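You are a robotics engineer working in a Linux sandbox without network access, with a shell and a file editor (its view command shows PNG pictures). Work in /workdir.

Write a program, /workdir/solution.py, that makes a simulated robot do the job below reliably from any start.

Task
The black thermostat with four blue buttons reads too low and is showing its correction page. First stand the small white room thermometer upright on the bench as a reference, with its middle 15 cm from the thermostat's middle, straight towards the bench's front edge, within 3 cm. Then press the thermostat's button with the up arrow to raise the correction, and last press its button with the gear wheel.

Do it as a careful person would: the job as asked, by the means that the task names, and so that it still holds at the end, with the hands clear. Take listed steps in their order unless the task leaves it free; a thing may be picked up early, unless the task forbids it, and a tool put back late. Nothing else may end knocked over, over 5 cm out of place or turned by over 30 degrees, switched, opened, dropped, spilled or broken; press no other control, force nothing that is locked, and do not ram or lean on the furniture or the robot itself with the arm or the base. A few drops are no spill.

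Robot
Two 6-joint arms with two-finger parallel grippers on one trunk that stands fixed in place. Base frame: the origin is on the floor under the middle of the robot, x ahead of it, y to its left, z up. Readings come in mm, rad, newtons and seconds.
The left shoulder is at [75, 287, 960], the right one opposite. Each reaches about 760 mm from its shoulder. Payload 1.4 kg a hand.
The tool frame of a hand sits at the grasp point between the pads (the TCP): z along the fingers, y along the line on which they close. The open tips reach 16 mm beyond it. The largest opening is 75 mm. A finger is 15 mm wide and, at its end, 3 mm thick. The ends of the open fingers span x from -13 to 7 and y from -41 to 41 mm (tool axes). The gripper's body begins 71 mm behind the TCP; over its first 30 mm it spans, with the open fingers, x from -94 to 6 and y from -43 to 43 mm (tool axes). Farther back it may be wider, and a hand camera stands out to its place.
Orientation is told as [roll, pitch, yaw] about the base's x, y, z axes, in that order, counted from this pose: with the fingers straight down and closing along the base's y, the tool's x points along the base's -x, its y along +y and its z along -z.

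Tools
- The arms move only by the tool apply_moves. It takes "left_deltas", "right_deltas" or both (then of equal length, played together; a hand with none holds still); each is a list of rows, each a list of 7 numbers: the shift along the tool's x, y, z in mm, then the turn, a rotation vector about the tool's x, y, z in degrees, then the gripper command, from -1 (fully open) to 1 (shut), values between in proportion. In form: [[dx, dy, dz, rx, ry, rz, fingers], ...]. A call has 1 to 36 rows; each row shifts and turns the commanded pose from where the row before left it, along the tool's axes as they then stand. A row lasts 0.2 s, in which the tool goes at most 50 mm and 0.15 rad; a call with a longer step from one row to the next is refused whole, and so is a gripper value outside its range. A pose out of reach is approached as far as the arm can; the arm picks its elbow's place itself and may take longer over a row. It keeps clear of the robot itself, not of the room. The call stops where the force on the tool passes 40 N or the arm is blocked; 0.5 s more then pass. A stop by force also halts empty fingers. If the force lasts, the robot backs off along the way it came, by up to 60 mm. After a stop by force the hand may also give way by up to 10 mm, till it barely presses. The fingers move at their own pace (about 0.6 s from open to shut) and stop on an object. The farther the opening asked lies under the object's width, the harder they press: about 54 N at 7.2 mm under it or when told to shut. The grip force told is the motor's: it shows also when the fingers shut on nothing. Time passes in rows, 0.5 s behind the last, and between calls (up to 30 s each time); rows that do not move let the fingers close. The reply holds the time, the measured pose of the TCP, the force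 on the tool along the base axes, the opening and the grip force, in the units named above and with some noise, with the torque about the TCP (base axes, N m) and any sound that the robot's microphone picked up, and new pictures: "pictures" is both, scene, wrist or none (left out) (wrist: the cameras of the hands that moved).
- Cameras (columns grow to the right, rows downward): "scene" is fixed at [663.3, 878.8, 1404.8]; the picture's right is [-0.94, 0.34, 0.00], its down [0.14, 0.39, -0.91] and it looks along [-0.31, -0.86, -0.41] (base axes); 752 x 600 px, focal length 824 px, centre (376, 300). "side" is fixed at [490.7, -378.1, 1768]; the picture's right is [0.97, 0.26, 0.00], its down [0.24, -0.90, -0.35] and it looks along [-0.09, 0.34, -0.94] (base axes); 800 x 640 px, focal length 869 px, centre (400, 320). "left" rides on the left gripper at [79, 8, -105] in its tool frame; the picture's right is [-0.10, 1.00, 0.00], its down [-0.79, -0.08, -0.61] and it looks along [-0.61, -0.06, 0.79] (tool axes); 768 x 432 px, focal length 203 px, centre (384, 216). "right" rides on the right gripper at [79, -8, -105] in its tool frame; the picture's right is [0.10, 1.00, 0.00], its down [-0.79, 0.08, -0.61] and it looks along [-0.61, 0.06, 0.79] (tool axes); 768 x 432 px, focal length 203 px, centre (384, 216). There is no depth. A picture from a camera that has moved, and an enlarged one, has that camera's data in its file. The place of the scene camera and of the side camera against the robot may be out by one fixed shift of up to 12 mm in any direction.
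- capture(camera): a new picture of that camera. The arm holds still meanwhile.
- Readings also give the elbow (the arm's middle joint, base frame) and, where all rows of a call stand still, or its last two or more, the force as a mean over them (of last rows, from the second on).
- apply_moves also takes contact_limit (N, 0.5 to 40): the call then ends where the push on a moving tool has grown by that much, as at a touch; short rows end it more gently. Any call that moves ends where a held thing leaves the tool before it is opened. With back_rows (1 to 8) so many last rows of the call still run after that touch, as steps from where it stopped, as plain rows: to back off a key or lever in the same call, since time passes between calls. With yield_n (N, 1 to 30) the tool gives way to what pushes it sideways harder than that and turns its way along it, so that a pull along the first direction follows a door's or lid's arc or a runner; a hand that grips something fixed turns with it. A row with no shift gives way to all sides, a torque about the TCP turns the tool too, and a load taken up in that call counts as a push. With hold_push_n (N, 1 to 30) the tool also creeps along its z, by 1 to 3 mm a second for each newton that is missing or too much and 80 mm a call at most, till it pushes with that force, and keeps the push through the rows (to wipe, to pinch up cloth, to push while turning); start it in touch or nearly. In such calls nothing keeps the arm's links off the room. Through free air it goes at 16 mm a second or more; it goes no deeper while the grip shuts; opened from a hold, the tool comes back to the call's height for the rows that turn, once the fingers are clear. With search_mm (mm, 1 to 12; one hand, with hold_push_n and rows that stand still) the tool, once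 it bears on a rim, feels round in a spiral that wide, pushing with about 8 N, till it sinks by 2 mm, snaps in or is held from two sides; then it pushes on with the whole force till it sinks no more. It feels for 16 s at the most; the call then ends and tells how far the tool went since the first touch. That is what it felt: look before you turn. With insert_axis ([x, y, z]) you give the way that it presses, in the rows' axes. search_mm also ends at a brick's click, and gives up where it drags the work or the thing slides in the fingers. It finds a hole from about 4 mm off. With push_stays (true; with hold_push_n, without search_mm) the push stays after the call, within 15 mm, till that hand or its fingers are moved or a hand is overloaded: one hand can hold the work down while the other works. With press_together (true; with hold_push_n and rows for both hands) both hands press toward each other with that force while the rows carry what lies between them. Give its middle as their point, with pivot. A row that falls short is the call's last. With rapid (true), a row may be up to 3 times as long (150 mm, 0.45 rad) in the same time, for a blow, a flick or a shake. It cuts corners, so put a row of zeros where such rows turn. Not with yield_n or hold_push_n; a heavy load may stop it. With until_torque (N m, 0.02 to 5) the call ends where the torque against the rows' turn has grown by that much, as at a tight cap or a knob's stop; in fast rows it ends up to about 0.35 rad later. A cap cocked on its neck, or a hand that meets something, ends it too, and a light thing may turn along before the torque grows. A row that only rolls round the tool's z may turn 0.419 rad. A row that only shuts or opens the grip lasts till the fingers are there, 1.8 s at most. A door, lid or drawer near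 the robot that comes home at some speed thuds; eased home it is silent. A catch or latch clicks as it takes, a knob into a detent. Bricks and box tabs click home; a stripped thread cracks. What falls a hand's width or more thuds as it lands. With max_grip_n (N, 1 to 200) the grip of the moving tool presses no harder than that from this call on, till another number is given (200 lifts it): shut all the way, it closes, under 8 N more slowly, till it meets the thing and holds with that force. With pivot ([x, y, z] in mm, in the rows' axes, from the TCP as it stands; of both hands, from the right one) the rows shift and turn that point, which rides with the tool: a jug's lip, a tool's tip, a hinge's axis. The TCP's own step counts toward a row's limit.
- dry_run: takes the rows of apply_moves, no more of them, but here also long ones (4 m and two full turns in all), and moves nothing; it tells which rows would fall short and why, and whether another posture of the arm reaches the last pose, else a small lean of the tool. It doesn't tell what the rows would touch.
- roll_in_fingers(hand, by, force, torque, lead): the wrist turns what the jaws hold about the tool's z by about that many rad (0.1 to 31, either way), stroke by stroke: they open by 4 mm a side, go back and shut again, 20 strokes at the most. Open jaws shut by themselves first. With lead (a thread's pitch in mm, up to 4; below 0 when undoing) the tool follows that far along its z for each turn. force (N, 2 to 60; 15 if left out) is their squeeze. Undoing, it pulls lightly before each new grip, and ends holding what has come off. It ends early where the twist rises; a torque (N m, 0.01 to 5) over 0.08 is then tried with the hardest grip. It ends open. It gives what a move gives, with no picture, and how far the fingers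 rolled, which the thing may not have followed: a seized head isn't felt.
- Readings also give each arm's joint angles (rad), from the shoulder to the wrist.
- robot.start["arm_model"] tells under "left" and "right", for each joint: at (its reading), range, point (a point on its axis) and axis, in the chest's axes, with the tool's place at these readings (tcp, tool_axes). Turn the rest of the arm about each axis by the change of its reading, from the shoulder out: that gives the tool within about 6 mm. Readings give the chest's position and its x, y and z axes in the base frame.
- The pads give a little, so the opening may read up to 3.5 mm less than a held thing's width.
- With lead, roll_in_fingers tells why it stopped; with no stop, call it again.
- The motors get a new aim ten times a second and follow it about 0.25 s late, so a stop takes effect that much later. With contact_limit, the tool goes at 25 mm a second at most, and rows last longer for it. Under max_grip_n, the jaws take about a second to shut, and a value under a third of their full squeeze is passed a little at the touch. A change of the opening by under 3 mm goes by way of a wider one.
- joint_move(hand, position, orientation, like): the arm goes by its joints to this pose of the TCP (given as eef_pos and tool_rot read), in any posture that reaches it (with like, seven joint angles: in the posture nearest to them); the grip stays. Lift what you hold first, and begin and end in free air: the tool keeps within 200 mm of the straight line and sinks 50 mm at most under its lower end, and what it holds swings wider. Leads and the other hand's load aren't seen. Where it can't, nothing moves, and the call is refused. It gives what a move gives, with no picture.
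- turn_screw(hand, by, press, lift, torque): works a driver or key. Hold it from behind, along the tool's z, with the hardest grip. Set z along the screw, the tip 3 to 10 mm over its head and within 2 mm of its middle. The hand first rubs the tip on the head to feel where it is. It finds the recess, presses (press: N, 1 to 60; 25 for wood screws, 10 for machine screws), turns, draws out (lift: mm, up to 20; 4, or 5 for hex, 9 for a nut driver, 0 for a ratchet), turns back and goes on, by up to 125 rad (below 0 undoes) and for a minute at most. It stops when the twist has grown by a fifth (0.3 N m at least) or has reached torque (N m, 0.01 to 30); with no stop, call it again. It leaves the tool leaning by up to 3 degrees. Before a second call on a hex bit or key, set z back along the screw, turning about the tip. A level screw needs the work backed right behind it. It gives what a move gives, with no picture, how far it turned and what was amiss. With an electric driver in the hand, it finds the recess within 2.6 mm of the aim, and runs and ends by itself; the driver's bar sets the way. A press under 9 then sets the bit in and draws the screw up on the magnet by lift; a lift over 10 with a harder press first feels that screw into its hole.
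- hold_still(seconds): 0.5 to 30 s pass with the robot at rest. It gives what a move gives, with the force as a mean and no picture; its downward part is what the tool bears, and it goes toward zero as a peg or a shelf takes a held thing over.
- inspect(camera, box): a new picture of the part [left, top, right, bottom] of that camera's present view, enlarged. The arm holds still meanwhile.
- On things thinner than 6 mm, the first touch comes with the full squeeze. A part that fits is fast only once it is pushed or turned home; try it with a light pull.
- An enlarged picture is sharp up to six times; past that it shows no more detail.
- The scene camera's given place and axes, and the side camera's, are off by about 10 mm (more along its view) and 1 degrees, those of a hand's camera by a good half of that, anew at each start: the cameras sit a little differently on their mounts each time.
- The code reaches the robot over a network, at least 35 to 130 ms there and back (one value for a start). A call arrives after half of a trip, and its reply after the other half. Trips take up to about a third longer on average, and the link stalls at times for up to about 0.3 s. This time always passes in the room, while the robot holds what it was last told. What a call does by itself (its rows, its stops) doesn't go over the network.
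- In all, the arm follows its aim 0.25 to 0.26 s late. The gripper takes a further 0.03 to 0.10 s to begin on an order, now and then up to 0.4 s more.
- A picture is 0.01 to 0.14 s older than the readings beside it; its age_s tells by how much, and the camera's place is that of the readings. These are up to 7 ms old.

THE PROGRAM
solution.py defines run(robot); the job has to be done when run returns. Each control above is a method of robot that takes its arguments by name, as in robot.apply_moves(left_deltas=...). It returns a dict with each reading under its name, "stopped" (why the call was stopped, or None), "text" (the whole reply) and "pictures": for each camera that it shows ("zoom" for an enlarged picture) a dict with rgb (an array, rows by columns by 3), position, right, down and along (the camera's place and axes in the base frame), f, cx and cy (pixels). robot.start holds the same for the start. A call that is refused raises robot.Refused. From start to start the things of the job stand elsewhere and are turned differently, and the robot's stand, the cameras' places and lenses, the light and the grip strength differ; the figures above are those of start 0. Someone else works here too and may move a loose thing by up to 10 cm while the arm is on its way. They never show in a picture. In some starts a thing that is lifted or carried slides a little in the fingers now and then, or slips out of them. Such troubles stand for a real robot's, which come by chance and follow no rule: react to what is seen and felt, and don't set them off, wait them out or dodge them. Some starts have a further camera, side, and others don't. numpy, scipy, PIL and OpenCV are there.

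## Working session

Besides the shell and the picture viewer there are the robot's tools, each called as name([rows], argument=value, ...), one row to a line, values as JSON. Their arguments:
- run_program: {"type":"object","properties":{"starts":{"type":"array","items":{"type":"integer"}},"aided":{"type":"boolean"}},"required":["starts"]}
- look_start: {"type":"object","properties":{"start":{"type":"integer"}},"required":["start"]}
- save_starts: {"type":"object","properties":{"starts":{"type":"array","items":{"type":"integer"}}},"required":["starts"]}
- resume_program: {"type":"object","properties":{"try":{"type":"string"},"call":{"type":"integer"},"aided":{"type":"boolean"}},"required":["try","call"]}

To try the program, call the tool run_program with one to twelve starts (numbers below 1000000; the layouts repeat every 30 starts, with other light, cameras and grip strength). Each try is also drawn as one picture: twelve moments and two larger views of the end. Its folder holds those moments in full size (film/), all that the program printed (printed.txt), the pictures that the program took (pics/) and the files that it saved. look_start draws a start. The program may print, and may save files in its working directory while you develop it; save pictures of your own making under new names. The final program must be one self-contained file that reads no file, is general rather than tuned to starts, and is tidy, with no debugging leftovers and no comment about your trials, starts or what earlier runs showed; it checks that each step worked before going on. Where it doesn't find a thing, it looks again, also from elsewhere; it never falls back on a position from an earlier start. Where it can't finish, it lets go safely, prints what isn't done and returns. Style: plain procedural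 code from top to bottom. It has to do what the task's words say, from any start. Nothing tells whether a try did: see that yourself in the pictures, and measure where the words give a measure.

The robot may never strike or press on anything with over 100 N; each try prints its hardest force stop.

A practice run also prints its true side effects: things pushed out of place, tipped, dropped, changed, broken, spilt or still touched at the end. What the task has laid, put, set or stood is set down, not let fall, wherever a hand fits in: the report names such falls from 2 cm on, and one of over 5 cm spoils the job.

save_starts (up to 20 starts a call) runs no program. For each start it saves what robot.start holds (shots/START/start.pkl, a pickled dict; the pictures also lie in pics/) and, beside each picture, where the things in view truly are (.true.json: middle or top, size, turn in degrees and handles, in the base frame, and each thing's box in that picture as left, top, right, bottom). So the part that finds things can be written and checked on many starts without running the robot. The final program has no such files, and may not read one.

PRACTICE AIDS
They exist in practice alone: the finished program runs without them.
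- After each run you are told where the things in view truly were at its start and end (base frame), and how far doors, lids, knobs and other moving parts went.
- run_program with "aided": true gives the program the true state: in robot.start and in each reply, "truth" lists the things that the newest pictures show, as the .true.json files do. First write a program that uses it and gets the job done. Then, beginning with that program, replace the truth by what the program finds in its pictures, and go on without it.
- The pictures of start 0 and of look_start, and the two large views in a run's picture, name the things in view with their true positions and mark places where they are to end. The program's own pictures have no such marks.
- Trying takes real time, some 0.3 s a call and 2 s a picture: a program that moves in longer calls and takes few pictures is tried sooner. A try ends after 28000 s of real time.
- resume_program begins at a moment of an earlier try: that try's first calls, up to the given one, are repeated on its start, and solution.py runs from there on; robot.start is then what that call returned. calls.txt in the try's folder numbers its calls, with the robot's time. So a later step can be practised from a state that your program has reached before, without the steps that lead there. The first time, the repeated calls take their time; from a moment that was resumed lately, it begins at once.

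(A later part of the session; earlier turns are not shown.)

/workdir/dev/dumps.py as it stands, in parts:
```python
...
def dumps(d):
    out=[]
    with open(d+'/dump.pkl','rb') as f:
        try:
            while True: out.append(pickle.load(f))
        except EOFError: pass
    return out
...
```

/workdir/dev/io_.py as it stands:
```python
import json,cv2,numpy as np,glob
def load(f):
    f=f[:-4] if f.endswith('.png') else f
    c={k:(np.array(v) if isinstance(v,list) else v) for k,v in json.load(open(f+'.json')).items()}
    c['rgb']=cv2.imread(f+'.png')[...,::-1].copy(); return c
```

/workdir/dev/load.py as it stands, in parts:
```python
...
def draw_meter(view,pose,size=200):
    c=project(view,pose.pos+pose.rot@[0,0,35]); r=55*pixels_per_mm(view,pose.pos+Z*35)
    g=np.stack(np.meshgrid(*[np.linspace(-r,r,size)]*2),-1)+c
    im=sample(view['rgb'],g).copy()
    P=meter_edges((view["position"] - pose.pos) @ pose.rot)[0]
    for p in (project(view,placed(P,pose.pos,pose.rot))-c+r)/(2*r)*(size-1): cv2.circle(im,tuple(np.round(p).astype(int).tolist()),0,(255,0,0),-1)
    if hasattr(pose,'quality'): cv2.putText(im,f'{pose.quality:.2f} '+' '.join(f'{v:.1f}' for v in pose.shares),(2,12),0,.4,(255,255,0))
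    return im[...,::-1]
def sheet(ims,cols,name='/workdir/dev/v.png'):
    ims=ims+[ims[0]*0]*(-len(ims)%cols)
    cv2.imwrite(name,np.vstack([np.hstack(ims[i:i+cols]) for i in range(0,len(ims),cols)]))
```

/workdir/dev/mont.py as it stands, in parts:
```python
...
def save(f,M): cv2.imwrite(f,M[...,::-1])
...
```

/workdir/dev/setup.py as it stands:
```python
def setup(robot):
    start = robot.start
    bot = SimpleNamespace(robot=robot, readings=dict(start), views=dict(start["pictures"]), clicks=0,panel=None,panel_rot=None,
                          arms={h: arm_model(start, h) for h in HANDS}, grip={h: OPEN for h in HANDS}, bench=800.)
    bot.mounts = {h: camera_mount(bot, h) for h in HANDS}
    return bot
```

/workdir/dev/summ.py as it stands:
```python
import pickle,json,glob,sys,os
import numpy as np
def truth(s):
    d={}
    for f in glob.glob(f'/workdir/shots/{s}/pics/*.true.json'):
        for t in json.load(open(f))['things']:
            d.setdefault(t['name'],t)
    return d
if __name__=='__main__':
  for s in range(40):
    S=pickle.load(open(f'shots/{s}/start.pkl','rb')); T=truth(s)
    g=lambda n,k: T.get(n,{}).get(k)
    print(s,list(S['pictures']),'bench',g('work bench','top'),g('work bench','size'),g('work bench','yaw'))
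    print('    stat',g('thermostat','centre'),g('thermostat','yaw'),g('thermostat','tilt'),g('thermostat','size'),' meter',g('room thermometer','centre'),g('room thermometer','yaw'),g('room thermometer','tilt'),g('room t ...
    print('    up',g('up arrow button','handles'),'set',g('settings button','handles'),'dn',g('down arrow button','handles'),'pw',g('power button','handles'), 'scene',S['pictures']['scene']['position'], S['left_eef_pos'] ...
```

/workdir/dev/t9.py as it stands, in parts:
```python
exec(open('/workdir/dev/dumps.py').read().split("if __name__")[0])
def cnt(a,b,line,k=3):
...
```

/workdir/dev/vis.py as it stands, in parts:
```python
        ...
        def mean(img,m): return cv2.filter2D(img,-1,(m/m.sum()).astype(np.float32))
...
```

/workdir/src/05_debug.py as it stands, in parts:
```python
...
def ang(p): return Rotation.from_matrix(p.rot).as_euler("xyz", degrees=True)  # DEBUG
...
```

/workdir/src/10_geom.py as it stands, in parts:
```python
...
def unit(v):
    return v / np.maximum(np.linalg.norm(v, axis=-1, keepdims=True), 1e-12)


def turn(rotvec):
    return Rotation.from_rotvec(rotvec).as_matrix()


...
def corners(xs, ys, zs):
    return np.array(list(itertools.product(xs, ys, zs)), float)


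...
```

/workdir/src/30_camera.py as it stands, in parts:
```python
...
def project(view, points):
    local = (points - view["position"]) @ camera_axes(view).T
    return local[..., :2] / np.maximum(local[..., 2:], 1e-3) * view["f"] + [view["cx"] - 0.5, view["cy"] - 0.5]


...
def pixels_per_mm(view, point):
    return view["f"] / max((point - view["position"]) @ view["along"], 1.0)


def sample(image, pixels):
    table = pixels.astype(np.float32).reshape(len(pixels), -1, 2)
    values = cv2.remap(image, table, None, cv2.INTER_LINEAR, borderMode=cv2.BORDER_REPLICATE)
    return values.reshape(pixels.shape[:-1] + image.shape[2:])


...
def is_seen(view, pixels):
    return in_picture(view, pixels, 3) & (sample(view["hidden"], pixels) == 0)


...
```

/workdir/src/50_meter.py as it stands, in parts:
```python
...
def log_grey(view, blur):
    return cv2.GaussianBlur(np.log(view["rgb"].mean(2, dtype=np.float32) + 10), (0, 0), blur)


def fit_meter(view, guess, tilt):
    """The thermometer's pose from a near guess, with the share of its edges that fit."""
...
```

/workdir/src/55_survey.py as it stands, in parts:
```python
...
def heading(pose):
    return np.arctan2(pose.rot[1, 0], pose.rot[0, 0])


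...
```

View /workdir/dev/v.png

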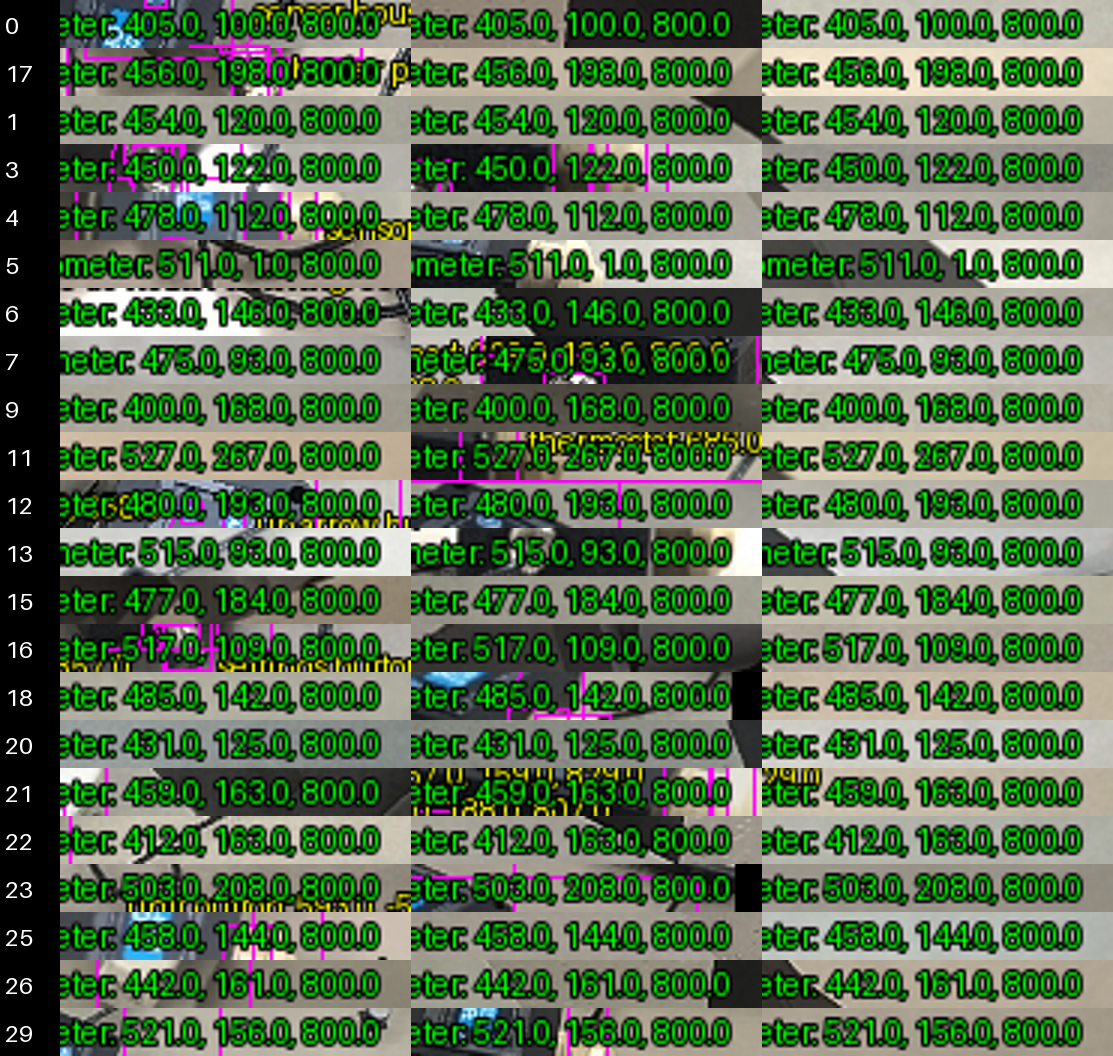

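```bash
cd /workdir; grep -h "truly, at the end" -r runs/*start5/ runs/*start13/ 2>/dev/null | head -3 | cut -c1-600; cat dev/load.py; cat > dev/marks2.py <<'EOF'
import json,glob,numpy as np
marks={0:(405,100),17:(456,198),1:(454,120),3:(450,122),4:(478,112),5:(511,1),6:(433,146),7:(475,93),8:(388,138),9:(400,168),10:(458,140),11:(527,267),12:(480,193),13:(515,93),14:(461,219),15:(477,184),16:(517,109),18:(485,142),20:(431,125),21:(459,163),22:(412,163),23:(503,208),25:(458,144),26:(442,161),29:(521,156)}
data={}
for s in range(30):
    T={}
    for ss in (s,s+30):
        for f in glob.glob(f'/workdir/shots/{ss}/pics/*.true.json'):
            for t in json.load(open(f))['things']: T[t['name']]=t
    t=T.get('thermostat'); b=[T[n] for n in T if n.endswith(' button') and n!='unit button']
    data[s]=(t,b,T)
if __name__=='__main__':
  for s,(t,b,T) in data.items():
    if t is None: print(s,[(x['name'],x['centre'],x['axis']) for x in b]); continue
    d=np.array(marks.get(s,(np.nan,np.nan)))-t['centre'][:2]+[150,0]
    print(s,t['centre'],t['yaw']+90,t['tilt'],b and -np.array(b[0]['axis'][:2]),d, round(float(np.hypot(*d)),1))
EOF
python3 dev/marks2.py
```

```text
import glob
for f in sorted(glob.glob('/workdir/src/*.py')): exec(open(f).read())
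exec(open('/workdir/dev/setup.py').read())
import pickle,sys,time
sys.path.insert(0,'/workdir/dev')
from summ import truth
from io_ import load
np.set_printoptions(suppress=True,precision=2,linewidth=160)
def shot(s):
    S=pickle.load(open(f'/workdir/shots/{s}/start.pkl','rb'))
    return setup(SimpleNamespace(start=S))
def draw_meter(view,pose,size=200):
    c=project(view,pose.pos+pose.rot@[0,0,35]); r=55*pixels_per_mm(view,pose.pos+Z*35)
    g=np.stack(np.meshgrid(*[np.linspace(-r,r,size)]*2),-1)+c
    im=sample(view['rgb'],g).copy()
    P=meter_edges((view["position"] - pose.pos) @ pose.rot)[0]
    for p in (project(view,placed(P,pose.pos,pose.rot))-c+r)/(2*r)*(size-1): cv2.circle(im,tuple(np.round(p).astype(int).tolist()),0,(255,0,0),-1)
    if hasattr(pose,'quality'): cv2.putText(im,f'{pose.quality:.2f} '+' '.join(f'{v:.1f}' for v in pose.shares),(2,12),0,.4,(255,255,0))
    return im[...,::-1]
def sheet(ims,cols,name='/workdir/dev/v.png'):
    ims=ims+[ims[0]*0]*(-len(ims)%cols)
    cv2.imwrite(name,np.vstack([np.hstack(ims[i:i+cols]) for i in range(0,len(ims),cols)]))
0 [558.0, 101.0, 832.0] -2.0 4 [ 0.04 -0.05] [-3. -1.] 3.2
1 [622.0, 107.0, 830.0] -6.0 2 [ 0.04 -0.02] [-18.  13.] 22.2
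2 [594.0, 99.0, 828.0] 0.0 0 [-0. -0.] [nan nan] nan
3 [602.0, 120.0, 828.0] -2.0 0 [-0. -0.] [-2.  2.] 2.8
4 [649.0, 101.0, 828.0] -9.0 0 [-0. -0.] [-21.  11.] 23.7
5 [('up arrow button', [669.0, 26.0, 855.0], [0.0, 0.0, -1.0]), ('settings button', [669.0, -26.0, 855.0], [0.0, 0.0, -1.0]), ('down arrow button', [654.0, 26.0, 855.0], [0.0, 0.0, -1.0])]
6 [608.0, 136.0, 831.0] -4.0 3 [ 0.04 -0.02] [-25.  10.] 26.9
7 [649.0, 81.0, 828.0] -8.0 0 [-0. -0.] [-24.  12.] 26.8
8 [544.0, 142.0, 832.0] -3.0 4 [] [-6. -4.] 7.2
9 [543.0, 186.0, 831.0] -3.0 3 [-0.02  0.04] [  7. -18.] 19.3
10 [608.0, 140.0, 828.0] 0.0 0 [-0. -0.] [0. 0.] 0.0
11 [686.0, 264.0, 830.0] -5.0 2 [ 0.01 -0.03] [-9.  3.] 9.5
12 [643.0, 185.0, 830.0] -5.0 2 [ 0.03 -0.02] [-13.   8.] 15.3
13 [('up arrow button', [694.0, 103.0, 857.0], [-0.03, 0.02, -1.0]), ('settings button', [689.0, 52.0, 856.0], [-0.03, 0.02, -1.0]), ('power button', [675.0, 53.0, 857.0], [-0.03, 0.02, -1.0]), ('down arrow button', [679.0, 105.0, 858.0], [-0.03, 0.02, -1.0])]
14 [619.0, 232.0, 831.0] 2.0 4 [ 0.05 -0.03] [ -8. -13.] 15.3
15 [646.0, 169.0, 830.0] -10.0 2 [ 0.01 -0.03] [-19.  15.] 24.2
16 [680.0, 102.0, 830.0] -5.0 2 [ 0.03 -0.02] [-13.   7.] 14.8
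17 [627.0, 182.0, 830.0] -5.0 2 [ 0.03 -0.02] [-21.  16.] 26.4
18 [647.0, 134.0, 830.0] -4.0 2 [ 0.03 -0.02] [-12.   8.] 14.4
19 [639.0, 45.0, 828.0] 0.0 0 [-0. -0.] [nan nan] nan
20 [581.0, 129.0, 832.0] 1.0 4 [] [ 0. -4.] 4.0
21 [616.0, 160.0, 828.0] -3.0 0 [-0. -0.] [-7.  3.] 7.6
22 [564.0, 168.0, 832.0] 0.0 4 [ 0.04 -0.06] [-2. -5.] 5.4
23 [673.0, 197.0, 830.0] -11.0 2 [] [-20.  11.] 22.8
24 [518.0, 7.0, 828.0] 0.0 0 [-0. -0.] [nan nan] nan
25 [628.0, 129.0, 830.0] -6.0 2 [ 0.03 -0.02] [-20.  15.] 25.0
26 [609.0, 144.0, 831.0] -1.0 3 [ 0.06 -0.02] [-17.  17.] 24.0
27 [553.0, 89.0, 828.0] 0.0 0 [] [nan nan] nan
28 [586.0, 88.0, 828.0] 0.0 0 [-0. -0.] [nan nan] nan
29 [683.0, 136.0, 830.0] -4.0 2 [] [-12.  20.] 23.3
```

```bash
cd /workdir; cat > dev/marks3.py <<'EOF'
exec(open('/workdir/dev/load.py').read())
note=dump=lambda *a:None
from marks2 import marks,data
from scipy.optimize import minimize
rows=[]
mid={5:(661.5,1),13:(682,80)}
for s in range(40):
    S=pickle.load(open(f'/workdir/shots/{s}/start.pkl','rb'))
    t=data[s%30][0]; c=np.array(t['centre'][:2] if t else mid[s%30])
    d=np.array(marks.get(s%30,c-[150,0]))-c+[150,0]
    T=data[s%30][2]; b=data[s%30][1]
    up=-np.array(b[0]['axis'][:2]) if b else {8:(.037,-.06),20:(.04,-.055),23:(.01,-.03),27:(0,0),29:(.03,-.02)}[s%30]
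    yaw=t['yaw']+90 if t else {5:0,13:-5.5}[s%30]
    if s<30: rows.append((np.radians(yaw),*up,*d))
R=np.array(rows); np.save('/workdir/dev/marks.npy',R)
rng=np.random.default_rng(0); N=4000
noise=rng.normal(size=(N,1,3))*np.radians(.7)
def disc(r):
    a=rng.uniform(0,2*np.pi,(N,1)); return np.stack([np.cos(a),np.sin(a)],-1)*r[...,None]
place=disc(8*np.sqrt(rng.uniform(size=(N,1))))+rng.normal(size=(N,1,2))*2.2
def fail(p,midoff,rule):
    F=R[None,:,:3]+noise
    a=rule(p,F)+place+midoff
    e=np.maximum(np.linalg.norm(a,axis=-1),np.linalg.norm(a-R[:,3:],axis=-1))
    return e
def clip(v,m):
    n=np.linalg.norm(v,axis=-1,keepdims=True); return v*np.minimum(1,m/np.maximum(n,1e-9))
rules={'none':(lambda p,F:0*F[...,:2],[0]),
 'const':(lambda p,F:0*F[...,:2]+p,[-8,2]),
 'yaw':(lambda p,F:clip(F[...,:1]*p[:2]+[p[2],0],13),[80,-40,-3]),
 'yaw+lean':(lambda p,F:clip(F[...,:1]*p[:2]-p[2]*F[...,1:],13),[80,-40,150]),
 'yaw+lean+c':(lambda p,F:clip(F[...,:1]*p[:2]-p[2]*F[...,1:]+p[3:],13),[80,-40,150,0,0])}
m6=disc(np.full((N,1),6.));m2=disc(np.full((N,1),2.))
for k,(rule,p0) in rules.items():
    r=minimize(lambda p:np.log(np.exp(fail(p,m6,rule)/2.5).mean()),p0,method='Nelder-Mead',options=dict(maxfev=250))
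    print(k,r.x.round(1),[f'{(fail(r.x,m,rule)>30).mean()*100:.2f}% worst {(fail(r.x,m,rule)>30).mean(0).max()*100:.1f}%' for m in (m6,m2)])
EOF
python3 dev/marks3.py
```

```text
none [0.] ['8.70% worst 37.0%', '5.83% worst 30.6%']
const [-8.2  1. ] ['1.95% worst 23.2%', '0.70% worst 14.3%']
yaw [ 52.5 -23.9  -4. ] ['1.55% worst 20.5%', '0.59% worst 11.7%']
yaw+lean [ 85.4 -52.4 149.2] ['0.32% worst 2.8%', '0.04% worst 0.6%']
yaw+lean+c [ 97.2 -66.9 165.6   1.2  -1.6] ['0.27% worst 1.8%', '0.03% worst 0.5%']
```

```bash
cd /workdir; cat dev/dumps.py | head -20; cat > dev/faces.py <<'EOF'
exec(open('/workdir/dev/dumps.py').read().split("if __name__")[0])
ims=[]
for d in sorted(glob.glob('/workdir/runs/022_*')):
    D=[x for x in dumps(d) if len(x)==3 and isinstance(x[0],dict) and x[1].quality>.78]
    for v,p,g in D[:6]:
        eye=(v['position']-p.pos)@p.rot; side=np.sign(eye[1])
        zz,xx=np.meshgrid(np.arange(62,-6,-.5),np.arange(-38,38,.5),indexing='ij')
        P=np.stack([xx*-side,xx*0+side*11,zz],-1)
        px=project(v,p.pos+P@p.rot.T); im=sample(v['rgb'],px).copy(); im[~is_seen(v,px)]//=3
        cv2.putText(im,f'{unit(eye-[0,side*11,35])[1]*side:.2f}',(2,12),0,.45,(255,0,0)); ims.append(im[...,::-1])
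sheet(ims,6)
EOF
python3 dev/faces.py
```

```text
exec(open('/workdir/dev/load.py').read())
def dumps(d):
    out=[]
    with open(d+'/dump.pkl','rb') as f:
        try:
            while True: out.append(pickle.load(f))
        except EOFError: pass
    return out
if __name__=='__main__':
    ims=[]
    for d in sys.argv[3:]: ims+=[draw_meter(v,p,int(sys.argv[2])) for v,p,g in [x for x in dumps(d) if len(x)==3]]
    sheet(ims,int(sys.argv[1]))
```

View /workdir/dev/v.png

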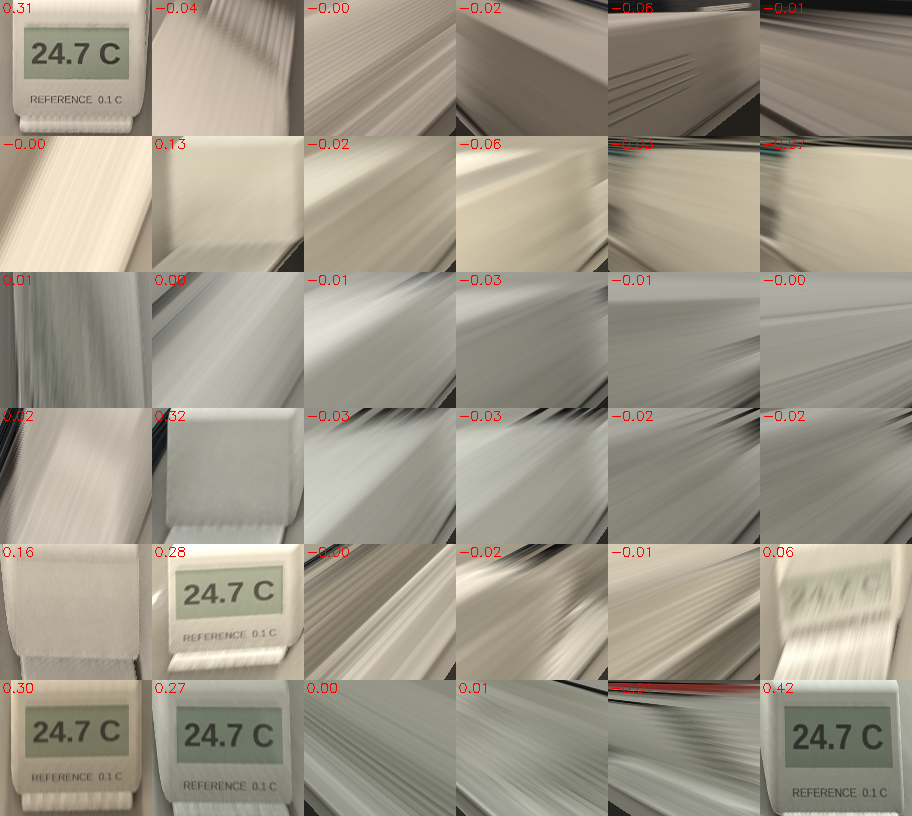

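```bash
cd /workdir; grep -vE '^   off|^  panel|^  seen|changed|PANEL side' runs/022_start10/log.txt | cut -c1-120 | awk '/gripped/{f=1} f' | grep -v '^  way' | head -48; for s in 11 14 17; do grep -E '^   down' runs/022_start$s/log.txt | tail -6; grep -m1 MISS runs/022_start$s/log.txt; done
```

```text
  gripped 21.7 21.6 [ 500.7 -182.   845.7]
   down [ 1.34 -0.09 22.6 ] 0 [-0.1 -0.6  0.3]
   down [ 0.94  0.51 20.  ] 0 [-0.8 -1.4  0.7]
   down [ 0.14  0.31 17.3 ] 0 [1.  0.3 0.7]
   down [ 0.64  0.61 16.6 ] 1 [ 0.4 -0.1  1.6]
   down [-0.06  0.11 12.5 ] 0 [-0.8 -1.1  0.7]
   down [-0.06  0.11 10.9 ] 0 [ 0.4 -0.1  0.7]
   down [-0.06  0.71  7.3 ] 0 [0.7 0.3 1.5]
   down [0.74 1.31 6.2 ] 0 [0.4 0.1 1.3]
   down [2.54 3.41 5.9 ] 1 [ 0.1 -1.   2.3]
   down [3.84 5.11 5.8 ] 2 [1.6 1.4 2.5]
   down [4.24 5.31 5.5 ] 3 [ 2.2 -0.5  3. ]
  view right 1.0 [ 0.57  0.59 -0.57] 0.31 [431.01  90.7  970.09]
  bend right [ 0.02  2.41 -4.09]
PANEL right [602.97 151.64 865.75] [ 0.75  0.17 -0.21] goal [452.9  153.   808.75]
  meter 1.0 [1. 1. 1.] [470.43 169.98 801.28] [-1.58 -3.73 68.33] [0]
MISS [17.53 16.98 -7.47] [-1.58 -3.73]
SPOT [0. 0. 0.]
  carry left 1.92 [0. 0. 0.] 0.3 29.0
  carry right 1.38 [ 0. 50.  0.] 0.35 14.0
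  offset left [ 1.89 -0.32 -2.13] 0.14
  offset left [ 2.03 -0.38 -2.35] 0.15
  view left 1.0 [ 0.34 -0.19 -0.92] 0.35 [ 453.54  112.42 1007.17]
PANEL scene [607.79 167.03 865.75] [-0.54 -0.3   0.7 ] goal [457.93 167.77 808.75]
  bend left [-1.09  1.8  -2.16]
PANEL left [611.47 132.42 859.41] [-0.54 -0.3   0.7 ] goal [461.6  133.16 802.41]
  meter 0.98 [1.   1.   0.91] [469.53 135.42 799.6 ] [ 0.42 -0.03 68.01] [0]
MISS [ 7.92  2.26 -2.81] [ 0.42 -0.03]
  plan left 1.01 [0.26 0.44 0.86] 0.56 0.3 15.0
  plan right -inf [0.24 0.08 0.97] 0.7 -1.0 19.0
  bend left [-1.87  0.22 -1.81]
PANEL left [611.57 141.15 860.42] [-0.54 -0.3   0.7 ] goal [461.71 141.89 803.42]
PRESS up 0 True
  view left 1.0 [ 0.34 -0.2  -0.92] 0.31 [ 461.26  102.54 1001.79]
PANEL scene [615.79 157.63 860.42] [-0.55 -0.3   0.69] goal [465.92 158.36 803.42]
  bend left [-1.03  1.72 -2.13]
PANEL left [611.14 132.4  859.77] [-0.55 -0.3   0.69] goal [461.27 133.13 802.77]
  meter 0.97 [1.   1.   0.87] [469.41 135.4  799.75] [-0.05 -0.09 67.93] [0]
MISS [ 8.14  2.26 -3.02] [-0.05 -0.09]
  plan left 1.0 [ 0.28 -0.49  0.82] 0.57 0.29 14.0
  plan right 0.51 [ 0.27 -0.77  0.57] 0.32 0.25 8.0
  bend left [-0.23  1.88 -2.05]
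PANEL left [610.   133.67 860.89] [-0.55 -0.3   0.69] goal [460.14 134.4  803.89]
TAP
  !! 160.1 heard: click
PRESS gear 1 True
  view left 1.0 [ 0.33 -0.2  -0.92] 0.33 [ 459.82   93.89 1003.92]
PANEL scene [616.09 158.06 860.89] [-0.56 -0.31  1.01] goal [466.23 158.78 803.89]
   down [0.85 0.37 1.2 ] 0 [ 0.4 -0.5  0.7]
   down [ 0.25  0.57 -2.5 ] 0 [ 0.6 -0.1 -0.1]
   down [ 1.05  0.67 -4.  ] 0 [-0.1 -0.3  1.5]
   down [ 2.25  0.57 -4.4 ] 1 [0.2 0.  2.3]
   down [ 4.35  0.97 -4.7 ] 2 [-1.8 -0.4  4.9]
   down [ 6.15  0.97 -4.4 ] 3 [-0.5  0.5  4.4]
MISS [-7.03 11.57 -5.42] [0.89 0.73]
   down [-0.24 -0.25  3.7 ] 0 [-0.2 -0.1  1.9]
   down [ 0.26 -0.15  1.2 ] 0 [-0.2  0.1  1.5]
   down [-0.04  0.35 -1.1 ] 0 [-0.7 -0.4  1.5]
   down [ 1.66 -0.35 -1.2 ] 1 [ 0.5 -0.3  2.7]
   down [ 1.86  0.15 -1.3 ] 2 [ 0.5 -0.8  5.4]
   down [ 4.36  0.15 -1.3 ] 3 [0.  0.  6.1]
MISS [  7.78  -2.69 -10.36] [-1.35 -1.42]
   down [ 0.54 -0.15  3.9 ] 0 [-0.2  0.1  0.8]
   down [ 1.44 -0.45  1.6 ] 0 [-0.5 -0.7  1.1]
   down [ 1.84 -0.55 -0.1 ] 0 [-0.7 -0.2  1.1]
   down [ 2.04 -0.85 -0.2 ] 1 [-0.4  0.3  3.4]
   down [ 3.94 -1.85  0.  ] 2 [ 0.1 -0.6  3.9]
   down [ 3.94 -2.35 -0.2 ] 3 [-1.3  0.2  5.1]
MISS [ 5.43  0.73 -2.18] [-1.11 -1.03]
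```

```bash
cd /workdir; cat > dev/obl.py <<'EOF'
exec(open('/workdir/dev/dumps.py').read().split("if __name__")[0])
ims=[]
for d in ('022_start8','022_start10'):
    D=[x for x in dumps('/workdir/runs/'+d) if len(x)==3 and isinstance(x[0],dict)]
    v,p,g=D[5]; print(p.pos,ang(p),v['position'],v['f'],v['rgb'].shape, np.linalg.norm(p.pos-v['position']))
    ims.append(draw_meter(v,p,500))
    for t in (1e-4,0.02,0.2):
        q=SimpleNamespace(pos=p.pos,rot=turn(Z*heading(p)))
        for k in range(3): q=fit_meter(v,q,t) if k==0 or t>.01 else fit_meter(v,SimpleNamespace(pos=q.pos,rot=turn(Z*heading(q))),t)
        print(t,q.pos,ang(q),q.quality)
        if t<.01: ims.append(draw_meter(v,q,500))
sheet(ims,2)
EOF
python3 dev/obl.py; grep -n -E "inspect|capture" runs/022_start10/calls.txt | sed -n 10,32p | cut -c1-150
```

```text
[405.29 162.94 802.3 ] [ 4.97 -1.37 19.97] [ 378.76   -7.84 1063.43] 1021.2 (432, 768, 3) 313.1444531798442
0.0001 [405.43 158.55 801.57] [ 0.    0.   21.03] 1.0
0.02 [405.12 161.75 802.42] [ 4.01 -0.84 20.34] 1.0
0.2 [405.3  163.07 802.29] [ 5.08 -1.42 19.93] 1.0
[ 494.28 -203.3   807.74] [-0.66 -0.42 71.3 ] [ 457.61 -295.2   871.51] 473.5 (432, 768, 3) 117.71709079422827
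0.0001 [ 492.31 -207.18  807.74] [ 0.   -0.   70.04] 0.912621359223301
0.02 [ 494.8  -201.5   807.75] [-0.54 -0.85 71.25] 0.9047619047619048
0.2 [ 491.03 -208.66  807.97] [ 1.06 -0.11 70.54] 0.9306930693069307
16:16 22.7 s capture
17:17 22.8 s inspect
18:18 22.9 s capture
19:19 23.1 s capture
21:21 26.6 s capture
22:22 26.9 s inspect
24:24 30.6 s inspect
26:26 33.0 s inspect
28:28 35.3 s inspect
32:32 39.4 s inspect
35:35 42.0 s inspect
63:63 81.0 s capture
64:64 81.0 s inspect
65:65 81.2 s capture
66:66 81.2 s capture
67:67 81.3 s inspect
68:68 81.5 s capture
69:69 81.6 s inspect
73:73 96.4 s inspect
75:75 98.1 s inspect
77:77 102.7 s capture
78:78 102.8 s inspect
79:79 102.9 s capture
```

View /workdir/dev/v.png

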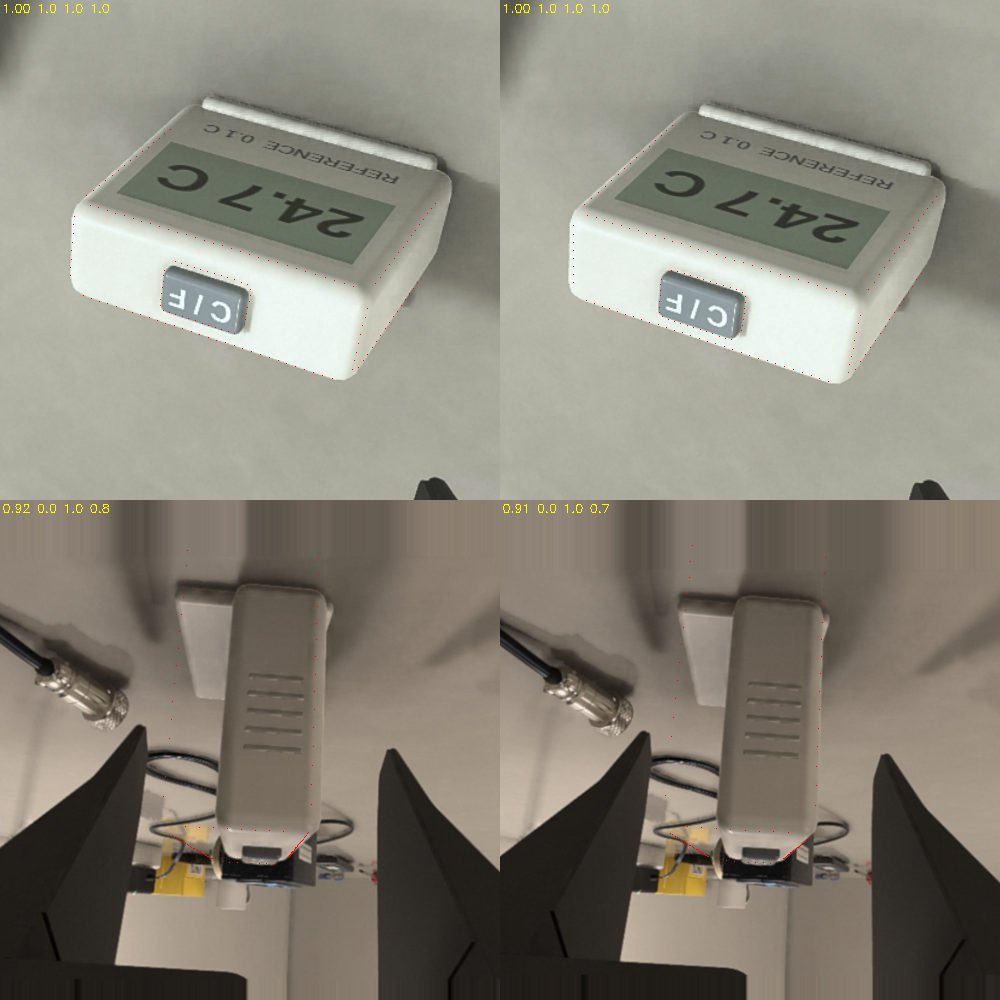

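```bash
cd /workdir; cat > dev/faces2.py <<'EOF'
exec(open('/workdir/dev/dumps.py').read().split("if __name__")[0])
out=[]
for d in sorted(glob.glob('/workdir/runs/0[12]*')):
    try: D=[x for x in dumps(d) if len(x)==3 and isinstance(x[0],dict) and getattr(x[1],'quality',0)>.78]
    except Exception as e: continue
    for v,p,g in D:
        eye=(v['position']-p.pos)@p.rot; side=np.sign(eye[1]); ob=unit(eye-[0,side*11,35])[1]*side
        if ob<.08: continue
        P=corners(range(-22,23,2),(side*11,),range(26,45,2)).reshape(23,10,3)
        px=project(v,p.pos+P@p.rot.T)
        G=sample(log_grey(v,.7),px)
        out.append((round(float(np.abs(np.diff(G,axis=0)).mean()),3),round(float(ob),2),round(pixels_per_mm(v,p.pos),1),bool(is_seen(v,px).all())))
for o in sorted(out): print(o,end=' ')
EOF
python3 dev/faces2.py
```

```text
(0.004, 0.19, np.float64(3.5), True) (0.004, 0.24, np.float64(3.6), True) (0.004, 0.33, np.float64(3.4), True) (0.004, 0.43, np.float64(3.6), True) (0.005, 0.13, np.float64(3.9), True) (0.006, 0.11, np.float64(3.5), True) (0.006, 0.11, np.float64(3.5), True) (0.006, 0.19, np.float64(3.5), True) (0.006, 0.39, np.float64(3.6), True) (0.006, 0.5, np.float64(3.3), True) (0.007, 0.12, np.float64(3.5), True) (0.007, 0.16, np.float64(5.4), True) (0.007, 0.2, np.float64(3.5), True) (0.007, 0.2, np.float64(5.5), True) (0.007, 0.2, np.float64(5.5), True) (0.007, 0.2, np.float64(5.5), True) (0.007, 0.36, np.float64(3.6), True) (0.008, 0.12, np.float64(3.2), True) (0.008, 0.13, np.float64(5.1), True) (0.008, 0.14, np.float64(3.5), True) (0.008, 0.18, np.float64(3.5), True) (0.008, 0.19, np.float64(3.5), True) (0.008, 0.19, np.float64(5.6), True) (0.008, 0.2, np.float64(5.5), True) (0.008, 0.2, np.float64(5.5), True) (0.008, 0.2, np.float64(5.5), True) (0.008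, 0.32, np.float64(3.4), True) (0.009, 0.19, np.float64(5.6), True) (0.009, 0.19, np.float64(5.6), True) (0.009, 0.19, np.float64(5.6), True) (0.009, 0.2, np.float64(5.5), True) (0.01, 0.6, np.float64(3.6), True) (0.012, 0.08, np.float64(5.3), True) (0.012, 0.08, np.float64(5.3), True) (0.012, 0.1, np.float64(5.4), True) (0.032, 0.12, np.float64(3.6), True) (0.033, 0.12, np.float64(3.5), True) (0.061, 0.13, np.float64(3.9), True) (0.081, 0.18, np.float64(3.9), True) (0.087, 0.15, np.float64(3.4), True) (0.088, 0.16, np.float64(3.4), True) (0.088, 0.16, np.float64(3.4), True) (0.088, 0.16, np.float64(3.4), True) (0.09, 0.34, np.float64(3.6), True) (0.096, 0.27, np.float64(3.6), True) (0.1, 0.26, np.float64(3.5), True) (0.101, 0.27, np.float64(3.6), True) (0.102, 0.15, np.float64(5.6), True) (0.105, 0.26, np.float64(3.5), True) (0.111, 0.24, np.float64(3.5), True) (0.114, 0.2, np.float64(3.5), True) (0.117, 0.2, np.float64(3.5), True) (0.12, 0.28, np.float64(3.5), True) (0.136, 0.3, np.float64(4.0), True) (0.137, 0.37, np.float64(3.6), True) (0.14, 0.2, np.float64(5.5), True) (0.141, 0.23, np.float64(5.5), True) (0.143, 0.23, np.float64(5.5), True) (0.143, 0.23, np.float64(5.5), True) (0.143, 0.28, np.float64(3.5), True) (0.147, 0.27, np.float64(3.3), True) (0.151, 0.46, np.float64(3.8), True) (0.163, 0.31, np.float64(4.9), True) (0.169, 0.42, np.float64(3.5), True) (0.179, 0.47, np.float64(3.5), True) (0.193, 0.41, np.float64(3.6), True) 
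```

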